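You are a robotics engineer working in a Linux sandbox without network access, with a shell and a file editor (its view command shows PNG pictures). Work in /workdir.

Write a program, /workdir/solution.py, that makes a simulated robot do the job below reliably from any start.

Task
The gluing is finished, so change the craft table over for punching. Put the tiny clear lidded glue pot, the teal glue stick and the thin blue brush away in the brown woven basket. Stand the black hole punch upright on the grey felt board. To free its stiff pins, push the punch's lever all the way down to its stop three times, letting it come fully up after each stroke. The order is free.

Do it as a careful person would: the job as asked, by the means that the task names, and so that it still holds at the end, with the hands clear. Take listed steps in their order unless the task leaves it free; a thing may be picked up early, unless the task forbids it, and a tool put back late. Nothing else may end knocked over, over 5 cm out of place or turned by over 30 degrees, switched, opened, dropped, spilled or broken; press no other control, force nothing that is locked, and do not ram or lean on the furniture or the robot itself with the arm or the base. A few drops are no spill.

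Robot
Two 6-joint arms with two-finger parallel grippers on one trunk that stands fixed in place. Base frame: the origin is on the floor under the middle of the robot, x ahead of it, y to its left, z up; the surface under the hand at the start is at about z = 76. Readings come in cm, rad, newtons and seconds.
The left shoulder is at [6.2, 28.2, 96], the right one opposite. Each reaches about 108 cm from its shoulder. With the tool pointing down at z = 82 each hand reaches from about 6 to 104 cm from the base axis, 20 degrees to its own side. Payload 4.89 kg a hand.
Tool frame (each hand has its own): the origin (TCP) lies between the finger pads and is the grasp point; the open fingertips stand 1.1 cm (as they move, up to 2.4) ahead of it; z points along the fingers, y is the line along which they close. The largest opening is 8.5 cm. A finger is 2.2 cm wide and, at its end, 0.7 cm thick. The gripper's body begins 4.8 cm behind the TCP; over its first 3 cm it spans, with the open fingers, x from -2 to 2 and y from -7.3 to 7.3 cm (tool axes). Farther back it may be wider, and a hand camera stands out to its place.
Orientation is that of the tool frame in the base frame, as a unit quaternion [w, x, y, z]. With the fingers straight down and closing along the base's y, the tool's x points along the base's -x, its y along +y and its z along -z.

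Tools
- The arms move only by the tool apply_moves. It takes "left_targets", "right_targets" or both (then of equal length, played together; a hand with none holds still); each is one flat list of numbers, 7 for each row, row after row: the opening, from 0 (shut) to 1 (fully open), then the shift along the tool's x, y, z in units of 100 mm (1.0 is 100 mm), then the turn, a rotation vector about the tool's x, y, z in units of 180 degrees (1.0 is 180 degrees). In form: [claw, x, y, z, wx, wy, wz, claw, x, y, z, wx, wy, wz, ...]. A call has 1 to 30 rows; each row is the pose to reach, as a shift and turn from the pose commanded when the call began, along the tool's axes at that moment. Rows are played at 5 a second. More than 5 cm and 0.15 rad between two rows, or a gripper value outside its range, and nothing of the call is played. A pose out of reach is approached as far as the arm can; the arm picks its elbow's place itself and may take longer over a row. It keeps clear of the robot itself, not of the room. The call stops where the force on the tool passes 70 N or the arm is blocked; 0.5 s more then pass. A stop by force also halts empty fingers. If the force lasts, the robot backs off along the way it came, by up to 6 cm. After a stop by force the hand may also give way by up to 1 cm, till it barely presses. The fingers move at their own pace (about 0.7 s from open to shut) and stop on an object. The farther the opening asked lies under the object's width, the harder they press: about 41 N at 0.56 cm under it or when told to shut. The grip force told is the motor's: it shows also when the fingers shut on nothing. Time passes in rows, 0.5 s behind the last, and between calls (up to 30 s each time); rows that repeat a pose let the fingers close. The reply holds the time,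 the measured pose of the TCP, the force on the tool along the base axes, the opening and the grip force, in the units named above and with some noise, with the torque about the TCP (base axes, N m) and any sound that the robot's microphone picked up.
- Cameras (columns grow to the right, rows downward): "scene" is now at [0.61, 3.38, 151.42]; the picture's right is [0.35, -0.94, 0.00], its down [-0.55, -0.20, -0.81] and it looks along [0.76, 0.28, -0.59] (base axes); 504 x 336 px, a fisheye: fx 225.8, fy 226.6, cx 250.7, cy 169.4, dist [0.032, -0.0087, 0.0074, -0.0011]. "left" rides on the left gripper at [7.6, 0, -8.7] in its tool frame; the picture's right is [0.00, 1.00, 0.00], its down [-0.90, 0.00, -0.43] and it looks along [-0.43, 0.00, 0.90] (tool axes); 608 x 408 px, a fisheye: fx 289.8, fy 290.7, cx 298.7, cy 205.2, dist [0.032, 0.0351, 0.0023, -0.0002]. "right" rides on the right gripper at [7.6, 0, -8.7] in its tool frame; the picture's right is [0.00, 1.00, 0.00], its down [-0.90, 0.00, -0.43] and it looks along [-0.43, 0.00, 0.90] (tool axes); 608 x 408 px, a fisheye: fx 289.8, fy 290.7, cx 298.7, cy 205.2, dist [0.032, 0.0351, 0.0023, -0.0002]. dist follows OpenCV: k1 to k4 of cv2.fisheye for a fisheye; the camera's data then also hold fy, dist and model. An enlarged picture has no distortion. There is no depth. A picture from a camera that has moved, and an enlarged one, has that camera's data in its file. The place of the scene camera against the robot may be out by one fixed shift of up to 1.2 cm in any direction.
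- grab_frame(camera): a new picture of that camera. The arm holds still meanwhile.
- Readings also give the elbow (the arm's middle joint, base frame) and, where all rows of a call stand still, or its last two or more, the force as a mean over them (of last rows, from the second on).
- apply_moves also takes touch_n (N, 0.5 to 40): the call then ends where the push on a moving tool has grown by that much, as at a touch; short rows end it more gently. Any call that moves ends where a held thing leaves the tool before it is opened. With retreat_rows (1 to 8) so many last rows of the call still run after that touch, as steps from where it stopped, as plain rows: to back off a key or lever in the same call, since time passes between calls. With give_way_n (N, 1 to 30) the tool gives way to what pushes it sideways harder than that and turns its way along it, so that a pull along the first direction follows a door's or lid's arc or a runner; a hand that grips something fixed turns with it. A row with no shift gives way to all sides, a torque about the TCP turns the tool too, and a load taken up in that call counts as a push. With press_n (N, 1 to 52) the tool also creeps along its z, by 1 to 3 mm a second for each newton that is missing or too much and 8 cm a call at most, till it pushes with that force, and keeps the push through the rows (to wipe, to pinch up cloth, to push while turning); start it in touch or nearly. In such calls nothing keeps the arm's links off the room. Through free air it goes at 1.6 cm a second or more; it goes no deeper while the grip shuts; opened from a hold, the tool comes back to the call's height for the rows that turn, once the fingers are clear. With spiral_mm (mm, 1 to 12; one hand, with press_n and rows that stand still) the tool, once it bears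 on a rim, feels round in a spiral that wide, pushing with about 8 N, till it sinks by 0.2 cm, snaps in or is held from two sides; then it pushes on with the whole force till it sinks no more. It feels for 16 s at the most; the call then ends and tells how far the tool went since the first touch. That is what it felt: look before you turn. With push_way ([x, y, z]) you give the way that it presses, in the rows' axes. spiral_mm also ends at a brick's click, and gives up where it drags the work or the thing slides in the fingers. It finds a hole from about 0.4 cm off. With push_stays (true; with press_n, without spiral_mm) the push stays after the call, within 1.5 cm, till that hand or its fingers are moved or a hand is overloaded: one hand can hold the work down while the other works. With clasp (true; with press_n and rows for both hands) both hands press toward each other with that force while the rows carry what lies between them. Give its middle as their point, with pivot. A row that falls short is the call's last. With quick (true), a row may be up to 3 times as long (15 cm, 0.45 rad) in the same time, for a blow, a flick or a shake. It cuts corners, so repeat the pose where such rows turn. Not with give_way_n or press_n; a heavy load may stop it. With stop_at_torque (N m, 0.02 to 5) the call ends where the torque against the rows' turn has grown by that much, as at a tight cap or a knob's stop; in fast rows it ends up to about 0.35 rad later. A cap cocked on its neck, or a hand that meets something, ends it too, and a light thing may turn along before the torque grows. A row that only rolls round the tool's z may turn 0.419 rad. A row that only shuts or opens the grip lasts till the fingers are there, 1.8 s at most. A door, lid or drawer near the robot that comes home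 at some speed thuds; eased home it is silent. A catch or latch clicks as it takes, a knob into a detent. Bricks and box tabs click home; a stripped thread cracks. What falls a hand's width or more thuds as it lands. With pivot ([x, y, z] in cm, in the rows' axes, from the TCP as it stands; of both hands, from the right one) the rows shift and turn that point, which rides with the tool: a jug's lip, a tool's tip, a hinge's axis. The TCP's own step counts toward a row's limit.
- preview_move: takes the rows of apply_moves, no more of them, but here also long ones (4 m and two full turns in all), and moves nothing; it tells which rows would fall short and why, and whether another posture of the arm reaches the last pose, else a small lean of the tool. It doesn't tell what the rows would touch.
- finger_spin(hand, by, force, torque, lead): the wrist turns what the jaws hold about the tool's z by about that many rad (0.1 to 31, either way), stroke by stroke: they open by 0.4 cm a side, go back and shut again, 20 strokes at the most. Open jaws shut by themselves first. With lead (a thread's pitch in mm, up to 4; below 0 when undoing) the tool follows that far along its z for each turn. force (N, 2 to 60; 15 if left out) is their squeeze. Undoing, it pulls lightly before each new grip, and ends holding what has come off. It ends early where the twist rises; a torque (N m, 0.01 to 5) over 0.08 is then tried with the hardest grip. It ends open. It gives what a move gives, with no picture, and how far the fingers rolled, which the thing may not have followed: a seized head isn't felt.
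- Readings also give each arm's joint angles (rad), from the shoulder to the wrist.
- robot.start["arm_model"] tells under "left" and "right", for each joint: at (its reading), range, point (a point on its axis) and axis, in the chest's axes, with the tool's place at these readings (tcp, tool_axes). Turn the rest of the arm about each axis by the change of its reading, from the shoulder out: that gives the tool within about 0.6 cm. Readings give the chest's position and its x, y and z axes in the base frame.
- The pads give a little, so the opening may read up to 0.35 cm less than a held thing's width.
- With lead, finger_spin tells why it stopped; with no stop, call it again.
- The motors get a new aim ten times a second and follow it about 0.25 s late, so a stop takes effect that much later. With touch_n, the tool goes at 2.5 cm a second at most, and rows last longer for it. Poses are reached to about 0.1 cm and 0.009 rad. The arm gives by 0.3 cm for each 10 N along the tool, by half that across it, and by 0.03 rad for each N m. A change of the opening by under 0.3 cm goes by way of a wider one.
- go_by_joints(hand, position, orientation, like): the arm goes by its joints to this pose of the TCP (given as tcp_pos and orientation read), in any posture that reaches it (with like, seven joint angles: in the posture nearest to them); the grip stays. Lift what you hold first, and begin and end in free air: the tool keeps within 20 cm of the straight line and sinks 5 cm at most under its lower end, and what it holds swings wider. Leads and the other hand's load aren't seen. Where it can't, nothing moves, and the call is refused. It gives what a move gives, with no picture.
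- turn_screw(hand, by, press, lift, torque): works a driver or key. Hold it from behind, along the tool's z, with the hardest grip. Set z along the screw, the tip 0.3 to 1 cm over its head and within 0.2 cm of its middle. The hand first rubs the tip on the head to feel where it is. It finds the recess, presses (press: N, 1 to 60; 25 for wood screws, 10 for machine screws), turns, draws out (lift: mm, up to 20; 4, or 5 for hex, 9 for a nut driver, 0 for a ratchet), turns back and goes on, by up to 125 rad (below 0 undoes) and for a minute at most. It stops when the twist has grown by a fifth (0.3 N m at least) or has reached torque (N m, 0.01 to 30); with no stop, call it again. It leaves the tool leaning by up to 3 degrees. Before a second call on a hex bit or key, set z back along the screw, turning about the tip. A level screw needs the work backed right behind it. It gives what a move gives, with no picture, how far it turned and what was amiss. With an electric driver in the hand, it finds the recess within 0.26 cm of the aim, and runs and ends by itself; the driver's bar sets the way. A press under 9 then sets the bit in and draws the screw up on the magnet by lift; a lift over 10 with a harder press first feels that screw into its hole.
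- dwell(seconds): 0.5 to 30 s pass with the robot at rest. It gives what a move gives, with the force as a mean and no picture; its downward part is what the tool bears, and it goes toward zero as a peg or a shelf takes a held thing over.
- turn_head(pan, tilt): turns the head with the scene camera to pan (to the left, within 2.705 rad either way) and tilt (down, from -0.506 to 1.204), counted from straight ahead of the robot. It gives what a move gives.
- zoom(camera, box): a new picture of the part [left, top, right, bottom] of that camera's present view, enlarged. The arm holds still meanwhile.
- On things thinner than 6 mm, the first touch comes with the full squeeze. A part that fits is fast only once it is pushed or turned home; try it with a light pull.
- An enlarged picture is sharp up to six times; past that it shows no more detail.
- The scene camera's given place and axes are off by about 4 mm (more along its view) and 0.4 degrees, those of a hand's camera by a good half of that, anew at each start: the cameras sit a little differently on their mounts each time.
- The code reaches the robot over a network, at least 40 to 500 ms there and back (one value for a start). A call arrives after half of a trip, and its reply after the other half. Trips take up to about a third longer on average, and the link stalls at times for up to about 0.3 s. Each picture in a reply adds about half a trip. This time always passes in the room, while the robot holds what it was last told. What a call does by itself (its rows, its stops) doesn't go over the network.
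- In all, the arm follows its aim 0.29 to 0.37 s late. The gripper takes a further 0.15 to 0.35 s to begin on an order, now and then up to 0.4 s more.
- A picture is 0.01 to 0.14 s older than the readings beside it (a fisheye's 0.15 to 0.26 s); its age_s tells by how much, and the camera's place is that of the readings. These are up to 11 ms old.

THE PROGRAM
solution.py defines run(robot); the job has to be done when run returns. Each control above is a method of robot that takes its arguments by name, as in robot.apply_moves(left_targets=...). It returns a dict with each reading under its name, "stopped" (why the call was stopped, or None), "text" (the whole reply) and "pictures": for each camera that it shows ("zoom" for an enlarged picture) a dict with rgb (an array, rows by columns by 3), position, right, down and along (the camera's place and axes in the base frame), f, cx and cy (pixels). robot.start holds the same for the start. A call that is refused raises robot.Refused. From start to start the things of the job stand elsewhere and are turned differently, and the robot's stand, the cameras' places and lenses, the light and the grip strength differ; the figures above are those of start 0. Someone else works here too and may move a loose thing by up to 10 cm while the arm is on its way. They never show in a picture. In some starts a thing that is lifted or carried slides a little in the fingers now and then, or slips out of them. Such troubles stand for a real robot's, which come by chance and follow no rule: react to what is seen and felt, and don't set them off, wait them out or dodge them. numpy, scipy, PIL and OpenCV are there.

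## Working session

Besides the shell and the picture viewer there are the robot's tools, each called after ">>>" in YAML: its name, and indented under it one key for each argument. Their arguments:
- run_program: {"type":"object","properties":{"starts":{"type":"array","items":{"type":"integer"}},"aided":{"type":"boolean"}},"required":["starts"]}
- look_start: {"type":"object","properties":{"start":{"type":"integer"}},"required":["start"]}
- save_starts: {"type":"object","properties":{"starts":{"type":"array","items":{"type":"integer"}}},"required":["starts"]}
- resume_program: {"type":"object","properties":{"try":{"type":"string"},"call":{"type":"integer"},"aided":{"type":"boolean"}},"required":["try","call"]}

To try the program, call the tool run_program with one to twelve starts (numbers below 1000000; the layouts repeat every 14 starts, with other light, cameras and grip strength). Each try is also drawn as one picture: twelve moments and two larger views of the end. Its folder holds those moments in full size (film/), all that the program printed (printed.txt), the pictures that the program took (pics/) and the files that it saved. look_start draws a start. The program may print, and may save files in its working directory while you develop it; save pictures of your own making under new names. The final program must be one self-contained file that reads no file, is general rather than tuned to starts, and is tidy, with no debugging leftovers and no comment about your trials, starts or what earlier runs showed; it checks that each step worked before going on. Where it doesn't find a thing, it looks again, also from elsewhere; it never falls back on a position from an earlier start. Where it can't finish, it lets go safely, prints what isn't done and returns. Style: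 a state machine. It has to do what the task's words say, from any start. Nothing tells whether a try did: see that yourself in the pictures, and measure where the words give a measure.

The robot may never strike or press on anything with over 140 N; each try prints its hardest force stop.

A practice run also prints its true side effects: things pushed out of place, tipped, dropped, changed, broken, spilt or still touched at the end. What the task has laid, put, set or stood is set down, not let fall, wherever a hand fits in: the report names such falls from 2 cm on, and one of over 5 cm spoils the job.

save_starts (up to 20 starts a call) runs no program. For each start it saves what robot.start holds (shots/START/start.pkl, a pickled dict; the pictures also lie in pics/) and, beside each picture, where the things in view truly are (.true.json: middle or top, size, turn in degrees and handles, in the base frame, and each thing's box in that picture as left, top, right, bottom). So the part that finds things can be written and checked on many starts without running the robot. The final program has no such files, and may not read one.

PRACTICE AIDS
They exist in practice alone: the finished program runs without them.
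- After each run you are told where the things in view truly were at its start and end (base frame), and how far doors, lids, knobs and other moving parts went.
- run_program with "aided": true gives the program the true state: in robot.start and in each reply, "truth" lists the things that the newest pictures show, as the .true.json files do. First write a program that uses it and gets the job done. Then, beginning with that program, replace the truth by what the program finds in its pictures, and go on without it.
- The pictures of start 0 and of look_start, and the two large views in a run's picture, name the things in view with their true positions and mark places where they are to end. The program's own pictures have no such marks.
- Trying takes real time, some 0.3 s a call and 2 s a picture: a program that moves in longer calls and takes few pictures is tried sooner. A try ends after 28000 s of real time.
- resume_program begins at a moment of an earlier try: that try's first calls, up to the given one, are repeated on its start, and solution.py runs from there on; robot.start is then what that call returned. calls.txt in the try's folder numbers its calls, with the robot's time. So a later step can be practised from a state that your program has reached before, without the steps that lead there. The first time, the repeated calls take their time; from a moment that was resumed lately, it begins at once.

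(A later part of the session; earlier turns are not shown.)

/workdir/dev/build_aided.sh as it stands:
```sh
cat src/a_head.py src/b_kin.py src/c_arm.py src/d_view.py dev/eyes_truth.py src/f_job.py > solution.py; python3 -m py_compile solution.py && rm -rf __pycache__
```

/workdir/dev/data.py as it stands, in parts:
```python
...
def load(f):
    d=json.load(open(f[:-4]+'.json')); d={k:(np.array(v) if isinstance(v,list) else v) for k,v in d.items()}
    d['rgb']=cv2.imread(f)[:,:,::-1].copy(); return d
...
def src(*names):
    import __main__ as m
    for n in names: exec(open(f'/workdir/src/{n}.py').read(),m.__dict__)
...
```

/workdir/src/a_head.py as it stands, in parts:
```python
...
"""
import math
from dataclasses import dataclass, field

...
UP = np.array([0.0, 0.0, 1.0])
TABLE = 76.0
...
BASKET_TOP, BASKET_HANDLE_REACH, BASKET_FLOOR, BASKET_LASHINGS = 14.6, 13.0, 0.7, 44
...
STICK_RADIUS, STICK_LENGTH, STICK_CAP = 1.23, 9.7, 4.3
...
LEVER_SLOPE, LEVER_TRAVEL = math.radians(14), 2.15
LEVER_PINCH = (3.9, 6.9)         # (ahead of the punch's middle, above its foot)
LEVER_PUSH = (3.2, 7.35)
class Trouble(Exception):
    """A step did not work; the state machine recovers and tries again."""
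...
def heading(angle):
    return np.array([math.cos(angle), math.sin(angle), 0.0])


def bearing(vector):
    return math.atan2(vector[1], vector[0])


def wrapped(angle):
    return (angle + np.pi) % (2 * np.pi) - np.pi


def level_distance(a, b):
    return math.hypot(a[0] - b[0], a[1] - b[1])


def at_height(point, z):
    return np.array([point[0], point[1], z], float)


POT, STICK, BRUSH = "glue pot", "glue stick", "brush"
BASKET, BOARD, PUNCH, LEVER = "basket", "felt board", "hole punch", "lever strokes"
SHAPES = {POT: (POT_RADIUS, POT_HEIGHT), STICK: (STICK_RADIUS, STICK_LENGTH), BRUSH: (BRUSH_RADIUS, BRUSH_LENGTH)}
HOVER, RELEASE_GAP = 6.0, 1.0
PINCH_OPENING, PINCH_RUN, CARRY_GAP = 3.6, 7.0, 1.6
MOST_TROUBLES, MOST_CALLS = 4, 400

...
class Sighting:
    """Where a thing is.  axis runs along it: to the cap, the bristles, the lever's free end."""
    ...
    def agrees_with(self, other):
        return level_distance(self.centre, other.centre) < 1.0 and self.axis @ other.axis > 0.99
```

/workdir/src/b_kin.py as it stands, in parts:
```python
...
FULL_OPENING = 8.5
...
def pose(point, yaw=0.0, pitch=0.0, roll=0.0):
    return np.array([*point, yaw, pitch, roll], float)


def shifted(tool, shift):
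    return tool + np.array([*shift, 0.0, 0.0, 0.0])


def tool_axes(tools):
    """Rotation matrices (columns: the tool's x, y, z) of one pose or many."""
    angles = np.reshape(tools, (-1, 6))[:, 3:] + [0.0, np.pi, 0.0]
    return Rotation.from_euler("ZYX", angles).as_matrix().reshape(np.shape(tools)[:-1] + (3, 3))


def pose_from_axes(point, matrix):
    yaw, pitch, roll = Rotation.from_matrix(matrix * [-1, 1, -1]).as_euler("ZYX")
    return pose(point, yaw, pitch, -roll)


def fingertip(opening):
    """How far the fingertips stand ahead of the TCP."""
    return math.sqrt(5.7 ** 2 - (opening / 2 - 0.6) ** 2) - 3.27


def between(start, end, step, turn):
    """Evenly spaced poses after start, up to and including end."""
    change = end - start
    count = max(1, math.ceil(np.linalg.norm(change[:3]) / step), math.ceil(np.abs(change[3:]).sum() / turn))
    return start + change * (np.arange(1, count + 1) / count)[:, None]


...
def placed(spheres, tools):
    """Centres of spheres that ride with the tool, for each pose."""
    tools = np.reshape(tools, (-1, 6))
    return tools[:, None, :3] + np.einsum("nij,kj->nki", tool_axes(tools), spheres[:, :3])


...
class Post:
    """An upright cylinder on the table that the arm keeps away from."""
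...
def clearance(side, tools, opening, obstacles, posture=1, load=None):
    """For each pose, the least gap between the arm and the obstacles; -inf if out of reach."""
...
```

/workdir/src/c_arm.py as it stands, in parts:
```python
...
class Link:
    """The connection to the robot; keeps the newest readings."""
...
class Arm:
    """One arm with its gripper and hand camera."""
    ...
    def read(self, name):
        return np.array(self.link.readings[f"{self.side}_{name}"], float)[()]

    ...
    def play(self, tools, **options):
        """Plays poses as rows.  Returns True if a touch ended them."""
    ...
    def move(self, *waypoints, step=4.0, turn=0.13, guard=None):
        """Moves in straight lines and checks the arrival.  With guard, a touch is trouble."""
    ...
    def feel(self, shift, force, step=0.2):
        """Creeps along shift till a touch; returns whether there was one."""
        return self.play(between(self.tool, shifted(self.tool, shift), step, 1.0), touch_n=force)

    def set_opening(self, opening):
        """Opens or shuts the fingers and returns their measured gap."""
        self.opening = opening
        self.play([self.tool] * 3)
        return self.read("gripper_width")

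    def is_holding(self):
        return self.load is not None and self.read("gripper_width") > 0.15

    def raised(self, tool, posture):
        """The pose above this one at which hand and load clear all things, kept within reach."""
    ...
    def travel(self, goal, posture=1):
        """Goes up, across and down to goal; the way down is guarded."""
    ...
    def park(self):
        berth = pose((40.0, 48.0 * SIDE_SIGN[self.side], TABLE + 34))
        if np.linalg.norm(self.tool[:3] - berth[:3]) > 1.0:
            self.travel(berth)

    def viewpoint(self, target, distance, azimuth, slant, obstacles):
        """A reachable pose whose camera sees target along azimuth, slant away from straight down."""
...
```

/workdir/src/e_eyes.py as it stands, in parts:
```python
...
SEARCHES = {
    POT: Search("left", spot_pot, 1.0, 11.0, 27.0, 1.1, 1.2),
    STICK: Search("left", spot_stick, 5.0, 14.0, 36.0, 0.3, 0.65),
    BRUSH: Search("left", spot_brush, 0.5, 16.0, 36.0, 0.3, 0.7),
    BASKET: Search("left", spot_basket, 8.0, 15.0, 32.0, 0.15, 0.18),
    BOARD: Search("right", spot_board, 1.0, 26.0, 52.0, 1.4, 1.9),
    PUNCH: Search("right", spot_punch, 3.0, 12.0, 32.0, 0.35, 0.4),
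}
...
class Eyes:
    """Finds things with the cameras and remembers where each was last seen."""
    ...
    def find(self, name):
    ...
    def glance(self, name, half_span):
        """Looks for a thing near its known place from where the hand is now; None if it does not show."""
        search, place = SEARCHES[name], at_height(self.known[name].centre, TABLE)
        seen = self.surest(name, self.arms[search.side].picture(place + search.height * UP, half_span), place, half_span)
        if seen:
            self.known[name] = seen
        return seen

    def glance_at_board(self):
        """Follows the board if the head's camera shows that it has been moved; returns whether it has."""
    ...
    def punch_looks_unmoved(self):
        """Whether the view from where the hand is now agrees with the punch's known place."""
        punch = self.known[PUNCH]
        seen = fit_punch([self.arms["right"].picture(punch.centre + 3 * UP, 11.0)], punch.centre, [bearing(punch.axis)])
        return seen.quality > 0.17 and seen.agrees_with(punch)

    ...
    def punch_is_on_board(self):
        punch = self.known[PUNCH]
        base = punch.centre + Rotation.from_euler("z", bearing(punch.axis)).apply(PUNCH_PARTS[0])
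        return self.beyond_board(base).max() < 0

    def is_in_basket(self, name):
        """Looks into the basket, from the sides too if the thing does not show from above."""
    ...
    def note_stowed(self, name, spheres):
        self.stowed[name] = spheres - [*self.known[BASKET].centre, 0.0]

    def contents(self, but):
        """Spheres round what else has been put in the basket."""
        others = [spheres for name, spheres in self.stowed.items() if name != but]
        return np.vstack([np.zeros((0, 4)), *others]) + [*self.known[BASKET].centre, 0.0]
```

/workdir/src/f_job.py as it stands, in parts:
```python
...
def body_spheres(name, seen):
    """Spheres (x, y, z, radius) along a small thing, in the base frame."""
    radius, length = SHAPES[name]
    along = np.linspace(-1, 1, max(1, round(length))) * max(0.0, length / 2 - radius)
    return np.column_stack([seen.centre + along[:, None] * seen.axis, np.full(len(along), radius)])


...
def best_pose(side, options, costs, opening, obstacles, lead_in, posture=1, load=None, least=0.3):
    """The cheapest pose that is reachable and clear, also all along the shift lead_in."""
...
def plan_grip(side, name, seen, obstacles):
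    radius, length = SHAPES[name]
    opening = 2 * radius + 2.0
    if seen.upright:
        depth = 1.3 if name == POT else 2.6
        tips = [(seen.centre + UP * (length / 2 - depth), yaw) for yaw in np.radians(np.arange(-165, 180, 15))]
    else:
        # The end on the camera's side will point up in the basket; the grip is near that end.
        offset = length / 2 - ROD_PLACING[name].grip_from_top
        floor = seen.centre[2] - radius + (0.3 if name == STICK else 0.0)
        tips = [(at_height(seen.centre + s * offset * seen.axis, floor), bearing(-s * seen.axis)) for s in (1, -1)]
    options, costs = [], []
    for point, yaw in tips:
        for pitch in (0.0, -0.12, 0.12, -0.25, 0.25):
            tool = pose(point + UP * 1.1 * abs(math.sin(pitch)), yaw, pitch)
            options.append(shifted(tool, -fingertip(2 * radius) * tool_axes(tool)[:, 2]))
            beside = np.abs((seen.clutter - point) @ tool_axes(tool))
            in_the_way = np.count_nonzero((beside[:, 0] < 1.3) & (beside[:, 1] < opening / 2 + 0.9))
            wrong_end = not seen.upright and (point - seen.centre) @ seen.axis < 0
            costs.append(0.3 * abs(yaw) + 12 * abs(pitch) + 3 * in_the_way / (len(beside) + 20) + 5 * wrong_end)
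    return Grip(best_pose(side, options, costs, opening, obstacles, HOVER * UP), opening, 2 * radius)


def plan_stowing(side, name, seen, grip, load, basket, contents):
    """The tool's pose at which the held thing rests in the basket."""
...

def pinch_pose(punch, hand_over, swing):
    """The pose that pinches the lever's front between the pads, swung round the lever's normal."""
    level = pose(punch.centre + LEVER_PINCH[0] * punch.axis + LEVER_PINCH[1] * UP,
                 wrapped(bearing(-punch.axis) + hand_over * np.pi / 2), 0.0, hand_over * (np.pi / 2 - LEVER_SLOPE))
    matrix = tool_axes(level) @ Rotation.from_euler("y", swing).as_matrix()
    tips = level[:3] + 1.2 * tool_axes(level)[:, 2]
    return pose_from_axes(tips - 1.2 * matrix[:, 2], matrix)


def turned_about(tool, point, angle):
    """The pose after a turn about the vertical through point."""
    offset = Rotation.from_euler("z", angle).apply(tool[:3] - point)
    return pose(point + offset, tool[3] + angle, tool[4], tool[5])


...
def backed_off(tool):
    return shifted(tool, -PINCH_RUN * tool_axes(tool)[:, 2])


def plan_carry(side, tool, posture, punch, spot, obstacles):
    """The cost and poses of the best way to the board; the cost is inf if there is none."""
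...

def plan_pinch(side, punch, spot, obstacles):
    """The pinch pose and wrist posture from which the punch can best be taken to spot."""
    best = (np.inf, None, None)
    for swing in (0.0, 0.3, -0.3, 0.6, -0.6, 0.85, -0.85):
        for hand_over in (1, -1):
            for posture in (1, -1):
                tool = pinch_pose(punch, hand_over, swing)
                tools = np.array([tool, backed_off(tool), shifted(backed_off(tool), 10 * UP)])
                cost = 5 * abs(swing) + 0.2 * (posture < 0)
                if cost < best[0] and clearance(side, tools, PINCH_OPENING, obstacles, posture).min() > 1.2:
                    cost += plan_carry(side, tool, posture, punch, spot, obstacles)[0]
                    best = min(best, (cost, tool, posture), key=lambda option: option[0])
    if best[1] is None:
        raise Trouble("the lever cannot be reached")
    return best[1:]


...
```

```bash
cd /workdir; python3 - <<'E'
s=open('src/e_eyes.py').read()
s=s.replace("32.0, 0.15, 0.18)","32.0, 0.14, 0.165)").replace("32.0, 0.35, 0.4)","32.0, 0.4, 0.45)")
open('src/e_eyes.py','w').write(s)
s=open('src/f_job.py').read()
s=s.replace("""            beside = np.abs((seen.clutter - point) @ tool_axes(tool))
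            in_the_way = np.count_nonzero((beside[:, 0] < 1.3) & (beside[:, 1] < opening / 2 + 0.9))
""","")
s=s.replace(" + 3 * in_the_way / (len(beside) + 20)","")
a=s.index('def pinch_pose'); b=s.index('def turned_about')
s=s[:a]+'''def pinch_pose(punch, hand_over, skew):
    """The pose that pinches the lever's front between the pads, skewed round the lever's normal."""
    level = pose(punch.centre + LEVER_PINCH[0] * punch.axis + LEVER_PINCH[1] * UP,
                 wrapped(bearing(-punch.axis) + hand_over * np.pi / 2), 0.0, hand_over * (np.pi / 2 - LEVER_SLOPE))
    matrix = tool_axes(level) @ Rotation.from_euler("y", skew).as_matrix()
    tips = level[:3] + 1.2 * tool_axes(level)[:, 2]
    return pose_from_axes(tips - 1.2 * matrix[:, 2], matrix)


'''+s[b:]
a=s.index('def plan_pinch')
s=s[:a]+'''def plan_pinch(side, punch, spot, obstacles, failed_styles):
    """The pinch pose from which the punch can best be taken to spot, and its style: posture, hand_over, skew."""
    best = (np.inf, None, None)
    for skew, hand_over, posture in itertools.product((0.0, 0.3, -0.3, 0.6, -0.6, 0.85, -0.85), (1, -1), (1, -1)):
        tool, style = pinch_pose(punch, hand_over, skew), (posture, hand_over, skew)
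        tools = np.array([tool, backed_off(tool), shifted(backed_off(tool), 10 * UP)])
        cost = 5 * abs(skew) + 0.2 * (posture < 0) + 3 * failed_styles.count(style)
        if cost < best[0] and clearance(side, tools, PINCH_OPENING, obstacles, posture).min() > 1.2:
            cost += plan_carry(side, tool, posture, punch, spot, obstacles)[0]
            best = min(best, (cost, tool, style), key=lambda option: option[0])
    if best[1] is None:
        raise Trouble("the lever cannot be reached")
    return best[1:]


# ---------------------------------------------------------------------------- the job

class Job:
    """The state machine: each state is a method that returns the next state."""

    def __init__(self, robot):
        self.link = Link(robot)
        self.left, self.right = Arm(self.link, "left"), Arm(self.link, "right")
        self.eyes = Eyes(self.left, self.right)
        self.open_tasks, self.failed_tasks = [POT, STICK, BRUSH, PUNCH, LEVER], []
        self.troubles = dict.fromkeys(self.open_tasks, 0)
        self.task = self.open_tasks[0]
        self.grip = self.stow_pose = self.pinch = self.pinch_style = self.push = self.lever_top = None
        self.failed_styles = []
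        self.carrying = self.pinching = self.punch_rechecked = False
        self.strokes = 0

    def run(self):
        state = self.choose_task
        while state:
            try:
                state = state()
            except Trouble as trouble:
                print(f"{self.task}: {trouble}")
                self.troubles[self.task] += 3 if isinstance(trouble, NotFound) else 1
                state = self.recover if self.troubles[self.task] < 2 * MOST_TROUBLES else self.give_up
            except OutOfCalls:
                self.link.calls_left = 60
                state = self.give_up
        undone = self.failed_tasks + self.open_tasks
        print("Not done: " + ", ".join(undone) if undone else "All done.")

    @property
    def arm(self):
        return self.right if self.task in (PUNCH, LEVER) else self.left

    def obstacles(self, but=None):
        known, posts = self.eyes.known, []
        if BASKET in known:
            posts.append(Post(known[BASKET].centre, BASKET_HANDLE_REACH, TABLE + BASKET_TOP))
        if STICK in known and but != STICK and known[STICK].upright:
            posts.append(Post(known[STICK].centre, STICK_RADIUS, TABLE + STICK_LENGTH))
        if PUNCH in known and but != PUNCH:
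            posts.append(Post(known[PUNCH].centre, 7.8, known[PUNCH].centre[2] + 7.5))
        return posts

    def choose_task(self):
        if not self.open_tasks:
            return self.finish
        self.task = self.open_tasks[0]
        if self.troubles[self.task] >= MOST_TROUBLES:
            self.failed_tasks.append(self.open_tasks.pop(0))
            return self.choose_task
        (self.left if self.arm is self.right else self.right).park()
        return {PUNCH: self.find_punch, LEVER: self.find_lever}.get(self.task, self.find_thing)

    def task_done(self):
        self.open_tasks.remove(self.task)
        return self.choose_task

    def finish(self):
        self.right.park()
        self.left.park()

    # ---- the three small things

    def find_thing(self):
        if BASKET not in self.eyes.known:
            self.eyes.find(BASKET)
        if self.troubles[self.task] and self.eyes.is_in_basket(self.task):
            return self.task_done
        self.eyes.find(self.task)
        return self.approach_thing

    def approach_thing(self):
        arm = self.left
        for _ in range(4):
            seen = self.eyes.known[self.task]
            self.grip = plan_grip(arm.side, self.task, seen, self.obstacles(but=self.task))
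            arm.travel(shifted(self.grip.tool, HOVER * UP))
            closer = self.eyes.glance(self.task, SHAPES[self.task][1] / 2 + 5)
            if closer is None:
                raise Trouble("it is no longer where it was")
            if closer.agrees_with(seen):
                self.grip.tool = shifted(self.grip.tool, closer.centre - seen.centre)
                return self.reach_down
        raise Trouble("it keeps being somewhere else")

    def reach_down(self):
        """Brings the fingers down on both sides of the thing; for the thin brush, down to the surface."""
        arm, grip = self.left, self.grip
        arm.opening = grip.opening
        arm.move(pose(grip.tool[:3] + HOVER * UP, *arm.tool[3:]))
        arm.move(shifted(arm.tool, (1.8 - HOVER) * UP), step=1.0, guard=3.0)
        touched = arm.feel(-(2.6 if self.task == BRUSH else 1.8) * UP, 2.0, step=0.15 if self.task == BRUSH else 0.3)
        if self.task == BRUSH and not touched:
            raise Trouble("no surface was felt under it")
        if self.task == POT and arm.tool[2] > grip.tool[2] + 0.7:
            raise Trouble("a finger came down on it")
        return self.grasp_thing

    def grasp_thing(self):
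        arm, grip = self.left, self.grip
        width = arm.set_opening(0.0)
        if not 0.3 * grip.width < width < grip.width + 0.7:
            raise Trouble(f"the fingers closed to {width:.1f} cm")
        spheres = body_spheres(self.task, self.eyes.known[self.task])
        arm.load = np.column_stack([(spheres[:, :3] - grip.tool[:3]) @ tool_axes(grip.tool), spheres[:, 3]])
        grip.tool, self.carrying = arm.tool, True
        arm.move(shifted(arm.tool, 4 * UP), step=1.2)
        return self.carry_thing

    def carry_thing(self):
        """Takes the thing over the basket with the camera looking down, and makes sure of the basket's place."""
        arm, seen = self.left, self.eyes.known[self.task]
        for _ in range(4):
            if not arm.is_holding():
                raise Trouble("the fingers are empty")
            basket = self.eyes.known[BASKET].centre
            self.stow_pose = plan_stowing(arm.side, self.task, seen, self.grip, arm.load, basket,
                                          self.eyes.contents(but=self.task))
            arm.travel(arm.raised(pose(self.stow_pose[:3], self.stow_pose[3], self.grip.tool[4]), 1))
            closer = (self.eyes.glance(BASKET, 16.0) or self.eyes.find(BASKET)).centre
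            if level_distance(closer, basket) < 1.5:
                self.stow_pose = shifted(self.stow_pose, closer - basket)
                return self.set_thing_down
        raise Trouble("the basket keeps being somewhere else")

    def set_thing_down(self):
        arm, goal = self.left, self.stow_pose
        arm.travel(arm.raised(goal, 1))
        arm.move(pose(at_height(goal, arm.tool[2]), *arm.tool[3:]))
        if not arm.is_holding():
            raise Trouble("the fingers are empty")
        if not arm.feel(UP * (goal[2] + 1.5 - arm.tool[2]), 2.5, step=0.5):
            arm.feel(-2.1 * UP, 1.3)
        if arm.tool[2] > goal[2] + 3.0:
            raise Trouble("it met something above the basket's floor")
        self.eyes.note_stowed(self.task, np.column_stack([placed(arm.load, arm.tool)[0], arm.load[:, 3]]))
        self.let_go()
        return self.check_basket

    def let_go(self):
        """Opens the fingers just enough and draws the hand clear."""
        arm = self.arm
        arm.set_opening(PINCH_OPENING if self.pinching else min(FULL_OPENING, arm.read("gripper_width") + RELEASE_GAP))
        arm.load, self.carrying = None, False
        arm.move(shifted(arm.tool, -(PINCH_RUN if self.pinching else 1.5) * tool_axes(arm.tool)[:, 2]), step=1.0)
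        self.pinching = False
        arm.move(arm.raised(arm.tool, arm.posture), step=2.0)

    def check_basket(self):
        if not self.eyes.is_in_basket(self.task):
            raise Trouble("it is not to be seen in the basket")
        del self.eyes.known[self.task]
        return self.task_done

    # ---- the punch

    def find_punch(self):
        earlier = self.eyes.known.get(PUNCH)
        self.eyes.find(BOARD)
        punch = self.eyes.find(PUNCH)
        self.punch_rechecked = earlier is not None and punch.agrees_with(earlier)
        return self.task_done if self.eyes.punch_is_on_board() else self.approach_lever

    def approach_lever(self):
        arm, known = self.right, self.eyes.known
        self.pinch, self.pinch_style = plan_pinch(arm.side, known[PUNCH], known[BOARD].centre,
                                                  self.obstacles(but=PUNCH), self.failed_styles)
        arm.opening = PINCH_OPENING
        arm.travel(backed_off(self.pinch), self.pinch_style[0])
        # The view from the side is the less sure one, so two measurements from above overrule it.
        if not self.punch_rechecked and not self.eyes.punch_looks_unmoved():
            self.pinch_style = None
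            raise Trouble("it may have been moved")
        return self.pinch_lever

    def pinch_lever(self):
        arm = self.right
        self.pinching = True
        arm.move(pose(self.pinch[:3], *arm.tool[3:]), step=1.0, guard=4.0)
        width = arm.set_opening(0.0)
        if not 0.4 < width < 1.8:
            raise Trouble(f"the fingers closed to {width:.1f} cm")
        arm.load = np.zeros((0, 4))
        return self.carry_punch

    def carry_punch(self):
        arm, known = self.right, self.eyes.known
        for _ in range(3):
            punch, board = known[PUNCH], known[BOARD]
            _, way = plan_carry(arm.side, arm.tool, arm.posture, punch, board.centre, self.obstacles(but=PUNCH))
            if way is None:
                raise Trouble("there is no way to the board")
            turn = way[-1][3] - arm.tool[3]
            self.carrying = True
            arm.move(way[0], step=0.8)
            arm.move(*way[1:], step=2.1, turn=0.1)
            known[PUNCH] = Sighting(board.centre + CARRY_GAP * UP, heading(bearing(punch.axis) + turn))
            if not self.eyes.glance_at_board():
                return self.set_punch_down
        raise Trouble("the board keeps being somewhere else")

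    def set_punch_down(self):
        if not self.right.feel(-(CARRY_GAP + 0.8) * UP, 3.0, step=0.25):
            raise Trouble("the board was not felt under it")
        self.let_go()
        return self.check_punch

    def check_punch(self):
        self.eyes.find(BOARD)
        self.eyes.find(PUNCH)
        if not self.eyes.punch_is_on_board():
            raise Trouble("it does not stand on the board")
        return self.task_done

    # ---- the strokes

    def find_lever(self):
        earlier = self.eyes.known.get(PUNCH)
        self.punch_rechecked = False
        if self.troubles[LEVER] or PUNCH in self.failed_tasks:
            self.punch_rechecked = self.eyes.find(PUNCH).agrees_with(earlier or Sighting(np.zeros(3)))
        if PUNCH not in self.failed_tasks and not self.eyes.punch_is_on_board():
            self.open_tasks.insert(0, PUNCH)
            return self.choose_task
        return self.approach_lever_top

    def approach_lever_top(self):
        arm, punch = self.right, self.eyes.known[PUNCH]
        top = punch.centre + LEVER_PUSH[0] * punch.axis + (LEVER_PUSH[1] + fingertip(0)) * UP
        options = [pose(top, wrapped(bearing(punch.axis) + turn)) for turn in np.arange(4) * np.pi / 2]
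        costs = [abs(tool[3]) * 0.3 + index % 2 for index, tool in enumerate(options)]
        self.push = best_pose(arm.side, options, costs, 0.0, self.obstacles(but=PUNCH), 4 * UP)
        arm.opening = 0.0
        arm.travel(shifted(self.push, 4 * UP))
        self.push = pose(self.push[:3], *arm.tool[3:])
        if not self.punch_rechecked and not self.eyes.punch_looks_unmoved():
            raise Trouble("the punch may have been moved")
        arm.move(shifted(self.push, 0.8 * UP), step=1.0, guard=4.0)
        self.lever_top = self.touch_lever()
        return self.stroke_lever

    def touch_lever(self):
        """Touches the lever lightly and returns the TCP's height there."""
        if not self.right.feel(-1.6 * UP, 2.0, step=0.15):
            raise Trouble("the lever was not felt")
        return self.right.read("tcp_pos")[2]

    def push_to(self, z):
        """Aims the TCP at height z; returns the force and the height that it comes to."""
        arm = self.right
        goal = pose(at_height(arm.tool, z), *arm.tool[3:])
        arm.play([*between(arm.tool, goal, 0.45, 1.0), goal, goal])
        return arm.read("mean force")[2], arm.read("tcp_pos")[2]

    def stroke_lever(self):
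        """Pushes till more force moves the lever no further."""
        aim = self.lever_top - LEVER_TRAVEL - 1.0
        force, height = self.push_to(aim)
        at_stop = False
        while not at_stop and force < 52 and aim > self.lever_top - 6:
            aim -= 0.35
            earlier_height = height
            force, height = self.push_to(aim)
            at_stop = force > 25 and earlier_height - height < 0.08
        if not at_stop or self.lever_top - height < 0.7 * LEVER_TRAVEL:
            raise Trouble(f"the lever went down {self.lever_top - height:.1f} cm under {force:.0f} N")
        return self.release_lever

    def release_lever(self):
        self.right.move(shifted(self.push, 1.0 * UP), step=0.6)
        if self.touch_lever() < self.lever_top - 0.3:
            raise Trouble("the lever did not come up")
        self.strokes += 1
        return self.stroke_lever if self.strokes < 3 else self.leave_lever

    def leave_lever(self):
        """Lifts the fingers off the lever and sees that the punch still stands on the board."""
        self.open_tasks.remove(LEVER)
        self.right.move(shifted(self.push, 4 * UP), step=2.0)
        if PUNCH not in self.failed_tasks and not self.eyes.punch_looks_unmoved():
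            self.open_tasks.append(PUNCH)
        return self.choose_task

    # ---- trouble

    def recover(self):
        """Decides how to go on after trouble, by what the hand still holds."""
        if self.pinch_style:
            self.failed_styles.append(self.pinch_style)
        if self.carrying:
            self.eyes.known[self.task].centre = at_height(self.arm.tool, self.eyes.known[self.task].centre[2])
        if not self.arm.is_holding():
            return self.back_off
        return self.carry_thing if self.task != PUNCH and self.troubles[self.task] < MOST_TROUBLES else self.put_down

    def put_down(self):
        """Sets the held thing down: a small one where it was taken, the punch where it is."""
        if not self.pinching:
            self.arm.travel(shifted(self.grip.tool, 3 * UP))
        self.arm.feel(-4.5 * UP, 3.0, step=0.25)
        return self.back_off

    def back_off(self):
        self.let_go()
        return self.choose_task

    def give_up(self):
        """Ends the job: sets down what is held and lets go, as far as the arm still can."""
        with contextlib.suppress(Trouble, OutOfCalls):
            if self.arm.is_holding():
                self.put_down()
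            self.let_go()


def run(robot):
    Job(robot).run()
'''
open('src/f_job.py','w').write(s)
s=open('src/a_head.py').read()
s=s.replace("import math\n","import contextlib\nimport itertools\nimport math\n").replace("MOST_TROUBLES, MOST_CALLS = 4, 400","MOST_TROUBLES, MOST_CALLS = 5, 600")
open('src/a_head.py','w').write(s)
E
cat > dev/harness.py <<'E'


# ---- practice harness
import json
LOG=[]; TAG=['']
_call=Link.call
def call(self,control,**a):
    r=_call(self,control,**a)
    if r.get('stopped') and 'as much as was asked' not in r['stopped']: print('   [stop]',r['clock'],r['stopped'])
    for k in r:
        if 'sound' in k: print('   [sound]',r['clock'],r[k])
    if control in('zoom','grab_frame'):
        s=a['camera']
        LOG.append(dict(tag=TAG[0],side=s,clock=self.readings['clock'],tcp=self.readings.get(s+'_tcp_pos'),quat=self.readings.get(s+'_orientation'),width=self.readings.get(s+'_gripper_width')))
        json.dump(LOG,open('log.json','w'))
    return r
Link.call=call
def note(*a): print(*a,file=open('trace.txt','a'))
def _wrap(n):
    f=getattr(Job,n)
    def g(self):
        TAG[0]=n+' '+self.task; note(self.link.readings['clock'],MOST_CALLS-self.link.calls_left,len(LOG),TAG[0],np.round(self.arm.tool,2),self.arm.read('gripper_width')); return f(self)
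    setattr(Job,n,g)
for _n in 'find_thing approach_thing reach_down grasp_thing carry_thing set_thing_down let_go check_basket find_punch approach_lever pinch_lever carry_punch set_punch_down check_punch find_lever stroke_lever release_lever leave_lever recover finish give_up'.split(): _wrap(_n)
def _spy(n,f):
    def g(*a):
        r=f(*a); note('      ',len(LOG)-1,n,[(np.round(s.centre,2).tolist(),'U' if s.upright else round(math.degrees(bearing(s.axis)),1),round(float(s.quality),2)) for s in (r[:2] if isinstance(r,list) else [r])]); return r
    return g
for _n,_s in SEARCHES.items(): _s.spot=_spy(_n,_s.spot)
fit_punch=_spy('fit',fit_punch)
E
cat > dev/build.sh <<'E'
cd /workdir; cat src/a_head.py src/b_kin.py src/c_arm.py src/d_view.py src/e_detect.py src/e_eyes.py src/f_job.py $1 > solution.py; python3 -m py_compile solution.py && rm -rf __pycache__; grep -n DEBUG solution.py
E
sh dev/build.sh dev/harness.py; python3 -m pyflakes solution.py 2>&1 | head; sed -n 1,12p src/e_detect.py
```

```text
python3.13: No module named pyflakes
# ---------------------------------------------------------------------------- finding things in pictures

# Each spot_ function searches half_span round near, on a surface at near's height, and returns
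# its sightings, the likeliest first.

def ranked(sightings):
    return sorted(sightings, key=lambda seen: -seen.quality)


def band(radii, middle, width):
```

```bash
cd /workdir/dev; cat > q6.py <<'E'
from data import *; src('a_head','b_kin','c_arm','d_view','e_detect','e_eyes')
import pickle
class R: start=pickle.load(open('/workdir/shots/0/start.pkl','rb'))
L=Link(R); A={s:Arm(L,s) for s in('left','right')}
for s in A:
    for lo in LOOKOUTS[s]:
        try: print(s,lo,A[s].viewpoint(at_height(lo,TABLE),LOOKOUT_DISTANCE,0,0,()))
        except Trouble as t: print(s,lo,t)
E
python3 q6.py
```

```text
left (55, 24) [ 59.25  23.92 115.2    0.     0.34   0.  ]
left (84, 18) [ 76.48  17.92 114.71   0.     0.04   0.  ]
left (60, 0) [ 60.32  -0.08 115.43   0.     0.24   0.  ]
left (58, 50) [ 62.25  49.92 115.2    0.     0.34   0.  ]
left (82, 44) [ 78.38  43.92 115.27   0.     0.14   0.  ]
left (80, -6) [ 68.65  -6.08 113.77   0.    -0.06   0.  ]
right (52, -6) [ 56.29  -5.99 115.27   0.     0.34   0.  ]
right (52, -42) [ 56.29 -41.99 115.27   0.     0.34   0.  ]
right (50, -66) [ 54.29 -65.99 115.27   0.     0.34   0.  ]
right (78, -42) [ 78.34 -41.99 115.5    0.     0.24   0.  ]
right (78, -10) [ 74.4   -9.99 115.34   0.     0.14   0.  ]
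```

>>> run_program:
  starts: [100,101,102,103]

```text
start 100: the program ran to its end; ended at 332 s after 235 calls; force stops 0; side effects: none; picture: runs/011_start100/film.png
truly, at the start (base frame, cm): glue stick middle [74.2, 10.0, 80.8], turned 42.0 degrees; woven basket middle [62.6, 30.9, 83.3], turned 47.0 degrees; glue pot middle [94.1, 24.2, 77.2], turned -178.0 degrees; glue brush middle [88.3, 4.5, 76.6], turned 32.0 degrees; hole punch middle [56.0, -51.6, 77.9], turned 80.0 degrees; felt ironing board top [59.0, -9.0, 77.2], turned -90.0 degrees; hole punch lever middle [57.0, -51.8, 81.8], turned to -0.0 degrees (shut 0.0, open 16.0); basket handle middle [57.2, 35.7, 88.6], turned to 97.0 degrees (shut -97.0, open 97.0)
truly, at the end (base frame, cm): glue stick middle [60.9, 31.0, 81.5], turned 43.0 degrees; woven basket middle [62.6, 30.9, 83.3], turned 47.0 degrees; glue pot middle [65.2, 31.0, 77.7], turned -158.0 degrees; glue brush middle [88.5, 4.4, 76.6], turned 31.0 degrees; hole punch middle [57.9, -8.9, 79.1], turned 85.0 degrees; felt ironing board top [58.9, -9.0, 77.2], turned -90.0 degrees; hole punch lever middle [59.0, -9.0, 83.0], turned to -0.0 degrees (shut 0.0, open 16.0); basket handle middle [57.2, 35.7, 88.6], turned to 97.0 degrees (shut -97.0, open 97.0)
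truly, parts that move: hole punch lever turns from 0 (shut) to 16 (open) degrees: -0 at the start, -0 to 16 on the way, -0 at the end; basket handle turns from -97 (shut) to 97 (open) degrees: 97 at the start, 97 to 97 on the way, 97 at the end; glue pot lid turns from 0 (shut) to 150 (open) degrees: -0 at the start, -0 to -0 on the way, -0 at the end
brush: there is no room for the hand
brush: there is no room for the hand
brush: there is no room for the hand
brush: there is no room for the hand
brush: there is no room for the hand
hole punch: it may have been moved
Not done: brush

start 101: the program ran to its end; ended at 290 s after 217 calls; force stops 0; side effects: none; picture: runs/011_start101/film.png
truly, at the start (base frame, cm): glue stick middle [64.0, -0.8, 80.8], turned -174.0 degrees; woven basket middle [55.2, 27.5, 83.3], turned -3.0 degrees; glue pot middle [84.1, 24.2, 77.2], turned -178.0 degrees; glue brush middle [78.3, 4.6, 76.6], turned 32.0 degrees; hole punch middle [49.4, -59.9, 77.9], turned 157.0 degrees; felt ironing board top [49.0, -9.0, 77.2], turned -90.0 degrees; hole punch lever middle [49.8, -58.9, 81.8], turned to -0.0 degrees (shut 0.0, open 16.0); basket handle middle [55.5, 34.7, 88.6], turned to 97.0 degrees (shut -97.0, open 97.0); felt ironing board middle [49.0, -9.0, 76.6], turned -90.0 degrees; paper towel middle [72.4, -14.6, 76.7], its own corners [[78.7, -7.5, 77.3], [65.4, -8.4, 76.2], [66.3, -21.8, 76.2], [79.0, -20.8, 79.2]], 98% lying open
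truly, at the end (base frame, cm): glue stick middle [53.3, 27.5, 81.5], turned -175.0 degrees; woven basket middle [55.2, 27.5, 83.3], turned -4.0 degrees; glue pot middle [57.9, 27.6, 77.7], turned -178.0 degrees; glue brush middle [57.1, 29.0, 82.6], turned 72.0 degrees; hole punch middle [48.7, -9.0, 79.1], turned 98.0 degrees; felt ironing board top [48.9, -9.0, 77.2], turned -90.0 degrees; hole punch lever middle [49.7, -8.8, 83.0], turned to -0.0 degrees (shut 0.0, open 16.0); basket handle middle [55.5, 34.7, 88.6], turned to 97.0 degrees (shut -97.0, open 97.0); glue pot lid middle [57.8, 27.6, 78.8], turned to -0.0 degrees (shut 0.0, open 150.0)
truly, parts that move: hole punch lever turns from 0 (shut) to 16 (open) degrees: -0 at the start, -0 to 16 on the way, -0 at the end; basket handle turns from -97 (shut) to 97 (open) degrees: 97 at the start, 97 to 97 on the way, 97 at the end; glue pot lid turns from 0 (shut) to 150 (open) degrees: -0 at the start, -0 to -0 on the way, -0 at the end; card box flap turns from -90 (shut) to 20 (open) degrees: 9 at the start, 9 to 9 on the way, 9 at the end; tuck tab turns from -112 (shut) to 20 (open) degrees: -6 at the start, -6 to -6 on the way, -6 at the end
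All done.

start 102: the program ran to its end; ended at 337 s after 243 calls; force stops 0; side effects: none; picture: runs/011_start102/film.png
truly, at the start (base frame, cm): glue stick middle [68.1, 0.0, 80.8], turned 144.0 degrees; woven basket middle [63.2, 32.8, 83.3], turned 2.0 degrees; glue pot middle [89.1, 29.2, 77.2], turned -178.0 degrees; glue brush middle [83.3, 9.6, 76.6], turned 32.0 degrees; hole punch middle [49.7, -51.4, 77.9], turned 69.0 degrees; felt ironing board top [54.0, -4.0, 77.2], turned -90.0 degrees; hole punch lever middle [50.7, -51.8, 81.8], turned to -0.0 degrees (shut 0.0, open 16.0); basket handle middle [62.8, 40.0, 88.6], turned to 97.0 degrees (shut -97.0, open 97.0)
truly, at the end (base frame, cm): glue stick middle [61.2, 32.6, 81.5], turned 144.0 degrees; woven basket middle [63.2, 32.8, 83.3], turned 1.0 degrees; glue pot middle [65.6, 32.5, 77.7], turned -178.0 degrees; glue brush middle [65.3, 33.9, 82.7], turned 60.0 degrees; hole punch middle [54.2, -4.0, 79.1], turned 54.0 degrees; felt ironing board top [53.9, -3.9, 77.2], turned -90.0 degrees; hole punch lever middle [55.0, -4.7, 83.0], turned to -0.0 degrees (shut 0.0, open 16.0); basket handle middle [62.8, 40.0, 88.6], turned to 97.0 degrees (shut -97.0, open 97.0)
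truly, parts that move: hole punch lever turns from 0 (shut) to 16 (open) degrees: -0 at the start, -0 to 16 on the way, -0 at the end; basket handle turns from -97 (shut) to 97 (open) degrees: 97 at the start, 97 to 97 on the way, 97 at the end; glue pot lid turns from 0 (shut) to 150 (open) degrees: -0 at the start, -0 to -0 on the way, -0 at the end
hole punch: it may have been moved
All done.

start 103: the program ran to its end; ended at 320 s after 223 calls; force stops 0; side effects: none; picture: runs/011_start103/film.png
truly, at the start (base frame, cm): glue stick middle [67.3, 13.6, 80.8], turned -70.0 degrees; woven basket middle [52.8, 40.6, 83.3], turned 140.0 degrees; glue pot middle [89.1, 34.2, 77.2], turned -178.0 degrees; glue brush middle [83.3, 14.6, 76.6], turned 32.0 degrees; hole punch middle [47.1, -46.0, 77.9], turned -145.0 degrees; felt ironing board top [54.0, 1.0, 77.2], turned -90.0 degrees; hole punch lever middle [46.5, -45.1, 81.8], turned to -0.0 degrees (shut 0.0, open 16.0); basket handle middle [48.3, 35.0, 88.6], turned to 97.0 degrees (shut -97.0, open 97.0); felt ironing board middle [54.0, 1.0, 76.6], turned -90.0 degrees
truly, at the end (base frame, cm): glue stick middle [51.0, 40.5, 81.5], turned -73.0 degrees; woven basket middle [52.8, 40.6, 83.3], turned 140.0 degrees; glue pot middle [55.2, 40.4, 77.7], turned -178.0 degrees; glue brush middle [54.1, 42.4, 82.6], turned 79.0 degrees; hole punch middle [55.8, 1.4, 79.1], turned -85.0 degrees; felt ironing board top [54.2, 1.0, 77.2], turned -90.0 degrees; hole punch lever middle [54.7, 1.3, 83.0], turned to -0.0 degrees (shut 0.0, open 16.0); basket handle middle [48.3, 35.0, 88.6], turned to 97.0 degrees (shut -97.0, open 97.0); glue pot lid middle [55.2, 40.4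, 78.8], turned to -0.0 degrees (shut 0.0, open 150.0)
truly, parts that move: hole punch lever turns from 0 (shut) to 16 (open) degrees: -0 at the start, -0 to 16 on the way, -0 at the end; basket handle turns from -97 (shut) to 97 (open) degrees: 97 at the start, 97 to 97 on the way, 97 at the end; glue pot lid turns from 0 (shut) to 150 (open) degrees: -0 at the start, -0 to -0 on the way, -0 at the end
All done.
```

```bash
cd /workdir; ls runs/011_start100; cut -c1-190 runs/011_start100/trace.txt | sed -n 1,75p; grep -h -B1 -A1 "fit" runs/011_start10[1-3]/trace.txt | grep fit | cut -c1-120
```

```text
calls.txt
film
film.png
log.json
pics
printed.txt
solution.py
trace.txt
2.7 2 0 find_thing glue pot [ 52.19  20.42 119.06   0.     0.    -0.  ] 8.52
       0 basket [([63.0, 31.1, 76.0], 'U', 0.27)]
       1 basket [([63.0, 31.0, 76.0], 'U', 0.26)]
       1 glue pot [([73.9, 10.65, 77.05], 'U', 1.02), ([55.7, 25.2, 77.05], 'U', 1.01)]
       2 glue pot [([94.2, 24.35, 77.05], 'U', 1.67), ([99.3, 9.45, 77.05], 'U', 0.98)]
       3 glue pot [([94.3, 24.45, 77.05], 'U', 1.95), ([96.95, 24.65, 77.05], 'U', 0.87)]
16.3 16 4 approach_thing glue pot [ 9.167e+01  2.430e+01  9.358e+01  0.000e+00 -6.000e-02  0.000e+00] 8.52
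       4 glue pot [([94.3, 24.45, 77.05], 'U', 1.87), ([96.9, 24.6, 77.05], 'U', 0.91)]
23.6 21 5 reach_down glue pot [94.3  24.45 85.21  0.    0.    0.  ] 8.52
30.4 26 5 grasp_thing glue pot [94.3  24.45 79.21  0.    0.    0.  ] 4.25
34.3 29 5 carry_thing glue pot [94.3  24.45 83.21  0.    0.    0.  ] 2.42
       5 basket [([63.3, 30.9, 76.0], 'U', 0.28)]
39.0 32 6 set_thing_down glue pot [65.1  31.   96.76  0.    0.    0.  ] 2.42
52.9 40 6 let_go glue pot [65.4  30.9  79.74  0.    0.    0.  ] 2.42
58.8 45 6 check_basket glue pot [65.4 30.9 95.9  0.   0.   0. ] 3.38
       6 basket [([63.0, 31.0, 76.0], 'U', 0.26)]
       6 glue pot [([65.4, 31.25, 77.75], 'U', 2.58), ([52.25, 40.05, 77.75], 'U', 1.14)]
61.5 48 7 find_thing glue stick [ 67.42  30.85 105.26   0.     0.34   0.  ] 8.51
       6 glue stick [([75.04, 9.67, 77.23], -30.1, 0.92)]
       7 glue stick [([74.54, 10.21, 80.85], 'U', 0.92)]
64.6 51 8 approach_thing glue stick [ 76.62   9.62 106.55   0.     0.24   0.  ] 8.51
       8 glue stick [([74.61, 10.2, 80.85], 'U', 0.85)]
69.6 56 9 reach_down glue stick [74.54 10.21 91.5   0.    0.    0.  ] 8.51
76.4 61 9 grasp_thing glue stick [74.61 10.2  85.5   0.    0.    0.  ] 4.52
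80.1 64 9 carry_thing glue stick [74.61 10.2  89.5   0.    0.    0.  ] 2.47
       9 basket [([63.3, 31.0, 76.0], 'U', 0.29)]
84.5 67 10 set_thing_down glue stick [ 60.9  31.  103.    0.    0.    0. ] 2.47
98.1 75 10 let_go glue stick [61.2  31.   86.17  0.    0.    0.  ] 2.47
103.2 80 10 check_basket glue stick [61.2 31.  95.9  0.   0.   0. ] 3.51
       10 basket [([63.0, 31.0, 76.0], 'U', 0.25)]
       10 glue stick [([61.17, 31.18, 81.55], 'U', 0.91)]
105.9 83 11 find_thing brush [ 67.42  30.95 105.26   0.     0.34   0.  ] 8.54
       10 brush []
       10 brush [([88.54, 4.73, 76.5], 31.3, 0.98)]
       11 brush [([88.67, 4.69, 76.5], 31.4, 0.99)]
109.5 86 12 approach_thing brush [ 8.2500e+01  4.6800e+00  1.0137e+02  0.0000e+00 -6.0000e-02  0.0000e+00] 8.54
       12 brush [([88.35, 4.29, 76.5], 31.6, 0.76)]
122.1 94 13 reach_down brush [91.82  6.62 84.87 -2.59  0.25  0.  ] 8.54
130.7 99 13 grasp_thing brush [91.51  6.22 78.99 -2.59  0.25  0.  ] 2.47
134.5 102 13 carry_thing brush [91.51  6.22 82.99 -2.59  0.25  0.  ] 0.56
134.5 102 13 recover brush [91.51  6.22 82.99 -2.59  0.25  0.  ] 0.56
134.5 102 13 carry_thing brush [91.51  6.22 82.99 -2.59  0.25  0.  ] 0.56
134.5 102 13 recover brush [91.51  6.22 82.99 -2.59  0.25  0.  ] 0.56
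134.5 102 13 carry_thing brush [91.51  6.22 82.99 -2.59  0.25  0.  ] 0.56
134.5 102 13 recover brush [91.51  6.22 82.99 -2.59  0.25  0.  ] 0.56
134.5 102 13 carry_thing brush [91.51  6.22 82.99 -2.59  0.25  0.  ] 0.56
134.5 102 13 recover brush [91.51  6.22 82.99 -2.59  0.25  0.  ] 0.56
134.5 102 13 carry_thing brush [91.51  6.22 82.99 -2.59  0.25  0.  ] 0.56
134.5 102 13 recover brush [91.51  6.22 82.99 -2.59  0.25  0.  ] 0.56
147.5 108 13 let_go brush [91.51  6.22 79.01 -2.59  0.25  0.  ] 0.56
160.0 117 13 find_punch hole punch [ 40. -48. 110.   0.   0.   0.] 8.5
       13 felt board [([58.75, -9.0, 77.2], 90.0, 2.96)]
       14 felt board [([59.0, -9.0, 77.2], 90.0, 2.89)]
       14 hole punch [([39.25, -28.5, 76.0], 'U', 0.2)]
       15 hole punch [([55.25, -51.25, 76.0], 'U', 0.98)]
       16 hole punch [([55.5, -51.5, 76.0], 'U', 0.93)]
       18 fit [([55.66, -51.56, 76.0], -10.0, 0.4)]
182.0 135 19 approach_lever hole punch [ 48.18 -44.01  98.03  -0.8   -0.36   0.  ] 8.5
       19 fit [([55.73, -51.21, 76.0], -9.2, 0.14)]
197.6 142 20 recover hole punch [ 64.02 -57.73  84.25  -2.33   0.14   1.37] 3.58
197.6 142 20 let_go hole punch [ 64.02 -57.73  84.25  -2.33   0.14   1.37] 3.58
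203.6 147 20 find_punch hole punch [ 64.09 -58.5   98.39  -2.33   0.14   1.37] 4.6
       20 felt board [([59.0, -9.0, 77.2], 90.0, 2.89)]
       21 hole punch [([55.41, -51.31, 76.0], 'U', 0.94)]
       23 fit [([55.6, -51.53, 76.0], -10.1, 0.41)]
225.7 161 24 approach_lever hole punch [ 48.09 -43.81  98.03  -0.8   -0.36   0.  ] 8.52
241.3 167 24 pinch_lever hole punch [ 63.94 -57.72  84.25  -2.33   0.14   1.37] 3.57
247.2 170 24 carry_punch hole punch [ 59.12 -52.85  82.85  -2.33   0.14   1.37] 0.95
       24 felt board [([58.75, -10.0, 77.2], 90.0, 2.77)]
256.8 178 25 set_punch_down hole punch [ 62.52 -10.32  85.65  -2.33   0.14   1.37] 0.95
260.0 180 25 let_go hole punch [ 62.52 -10.32  84.33  -2.33   0.14   1.37] 0.95
267.1 185 25 check_punch hole punch [ 67.34 -15.2   98.39  -2.33   0.14   1.37] 3.59
       25 felt board [([59.0, -9.0, 77.2], 90.0, 2.88)]
       26 hole punch [([57.5, -8.5, 76.0], 'U', 0.95)]
       28 fit [([57.63, -8.88, 77.2], -5.3, 0.37)]
       21 fit [([49.18, -59.88, 76.0], 67.2, 0.41)]
       22 fit [([49.16, -60.08, 76.0], 67.3, 0.49)]
       27 fit [([48.58, -9.03, 77.2], 7.8, 0.43)]
       28 fit [([48.46, -9.1, 77.2], 8.1, 0.47)]
       29 fit [([48.32, -9.04, 77.2], 7.7, 0.47)]
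       20 fit [([49.6, -51.36, 76.0], -22.0, 0.44)]
       21 fit [([49.53, -51.12, 76.0], -24.3, 0.17)]
       25 fit [([49.57, -51.36, 76.0], -21.9, 0.45)]
       30 fit [([54.26, -4.25, 77.2], -37.0, 0.42)]
       31 fit [([54.14, -4.25, 77.2], -36.8, 0.4)]
       32 fit [([53.88, -3.84, 77.2], -37.6, 0.44)]
       21 fit [([46.69, -45.93, 76.0], 125.5, 0.32)]
       22 fit [([47.16, -45.85, 76.0], 127.0, 0.51)]
       27 fit [([54.74, 1.23, 77.2], -175.6, 0.29)]
       28 fit [([54.73, 1.22, 77.2], -175.0, 0.32)]
       29 fit [([55.22, 1.35, 77.2], -175.0, 0.32)]
```

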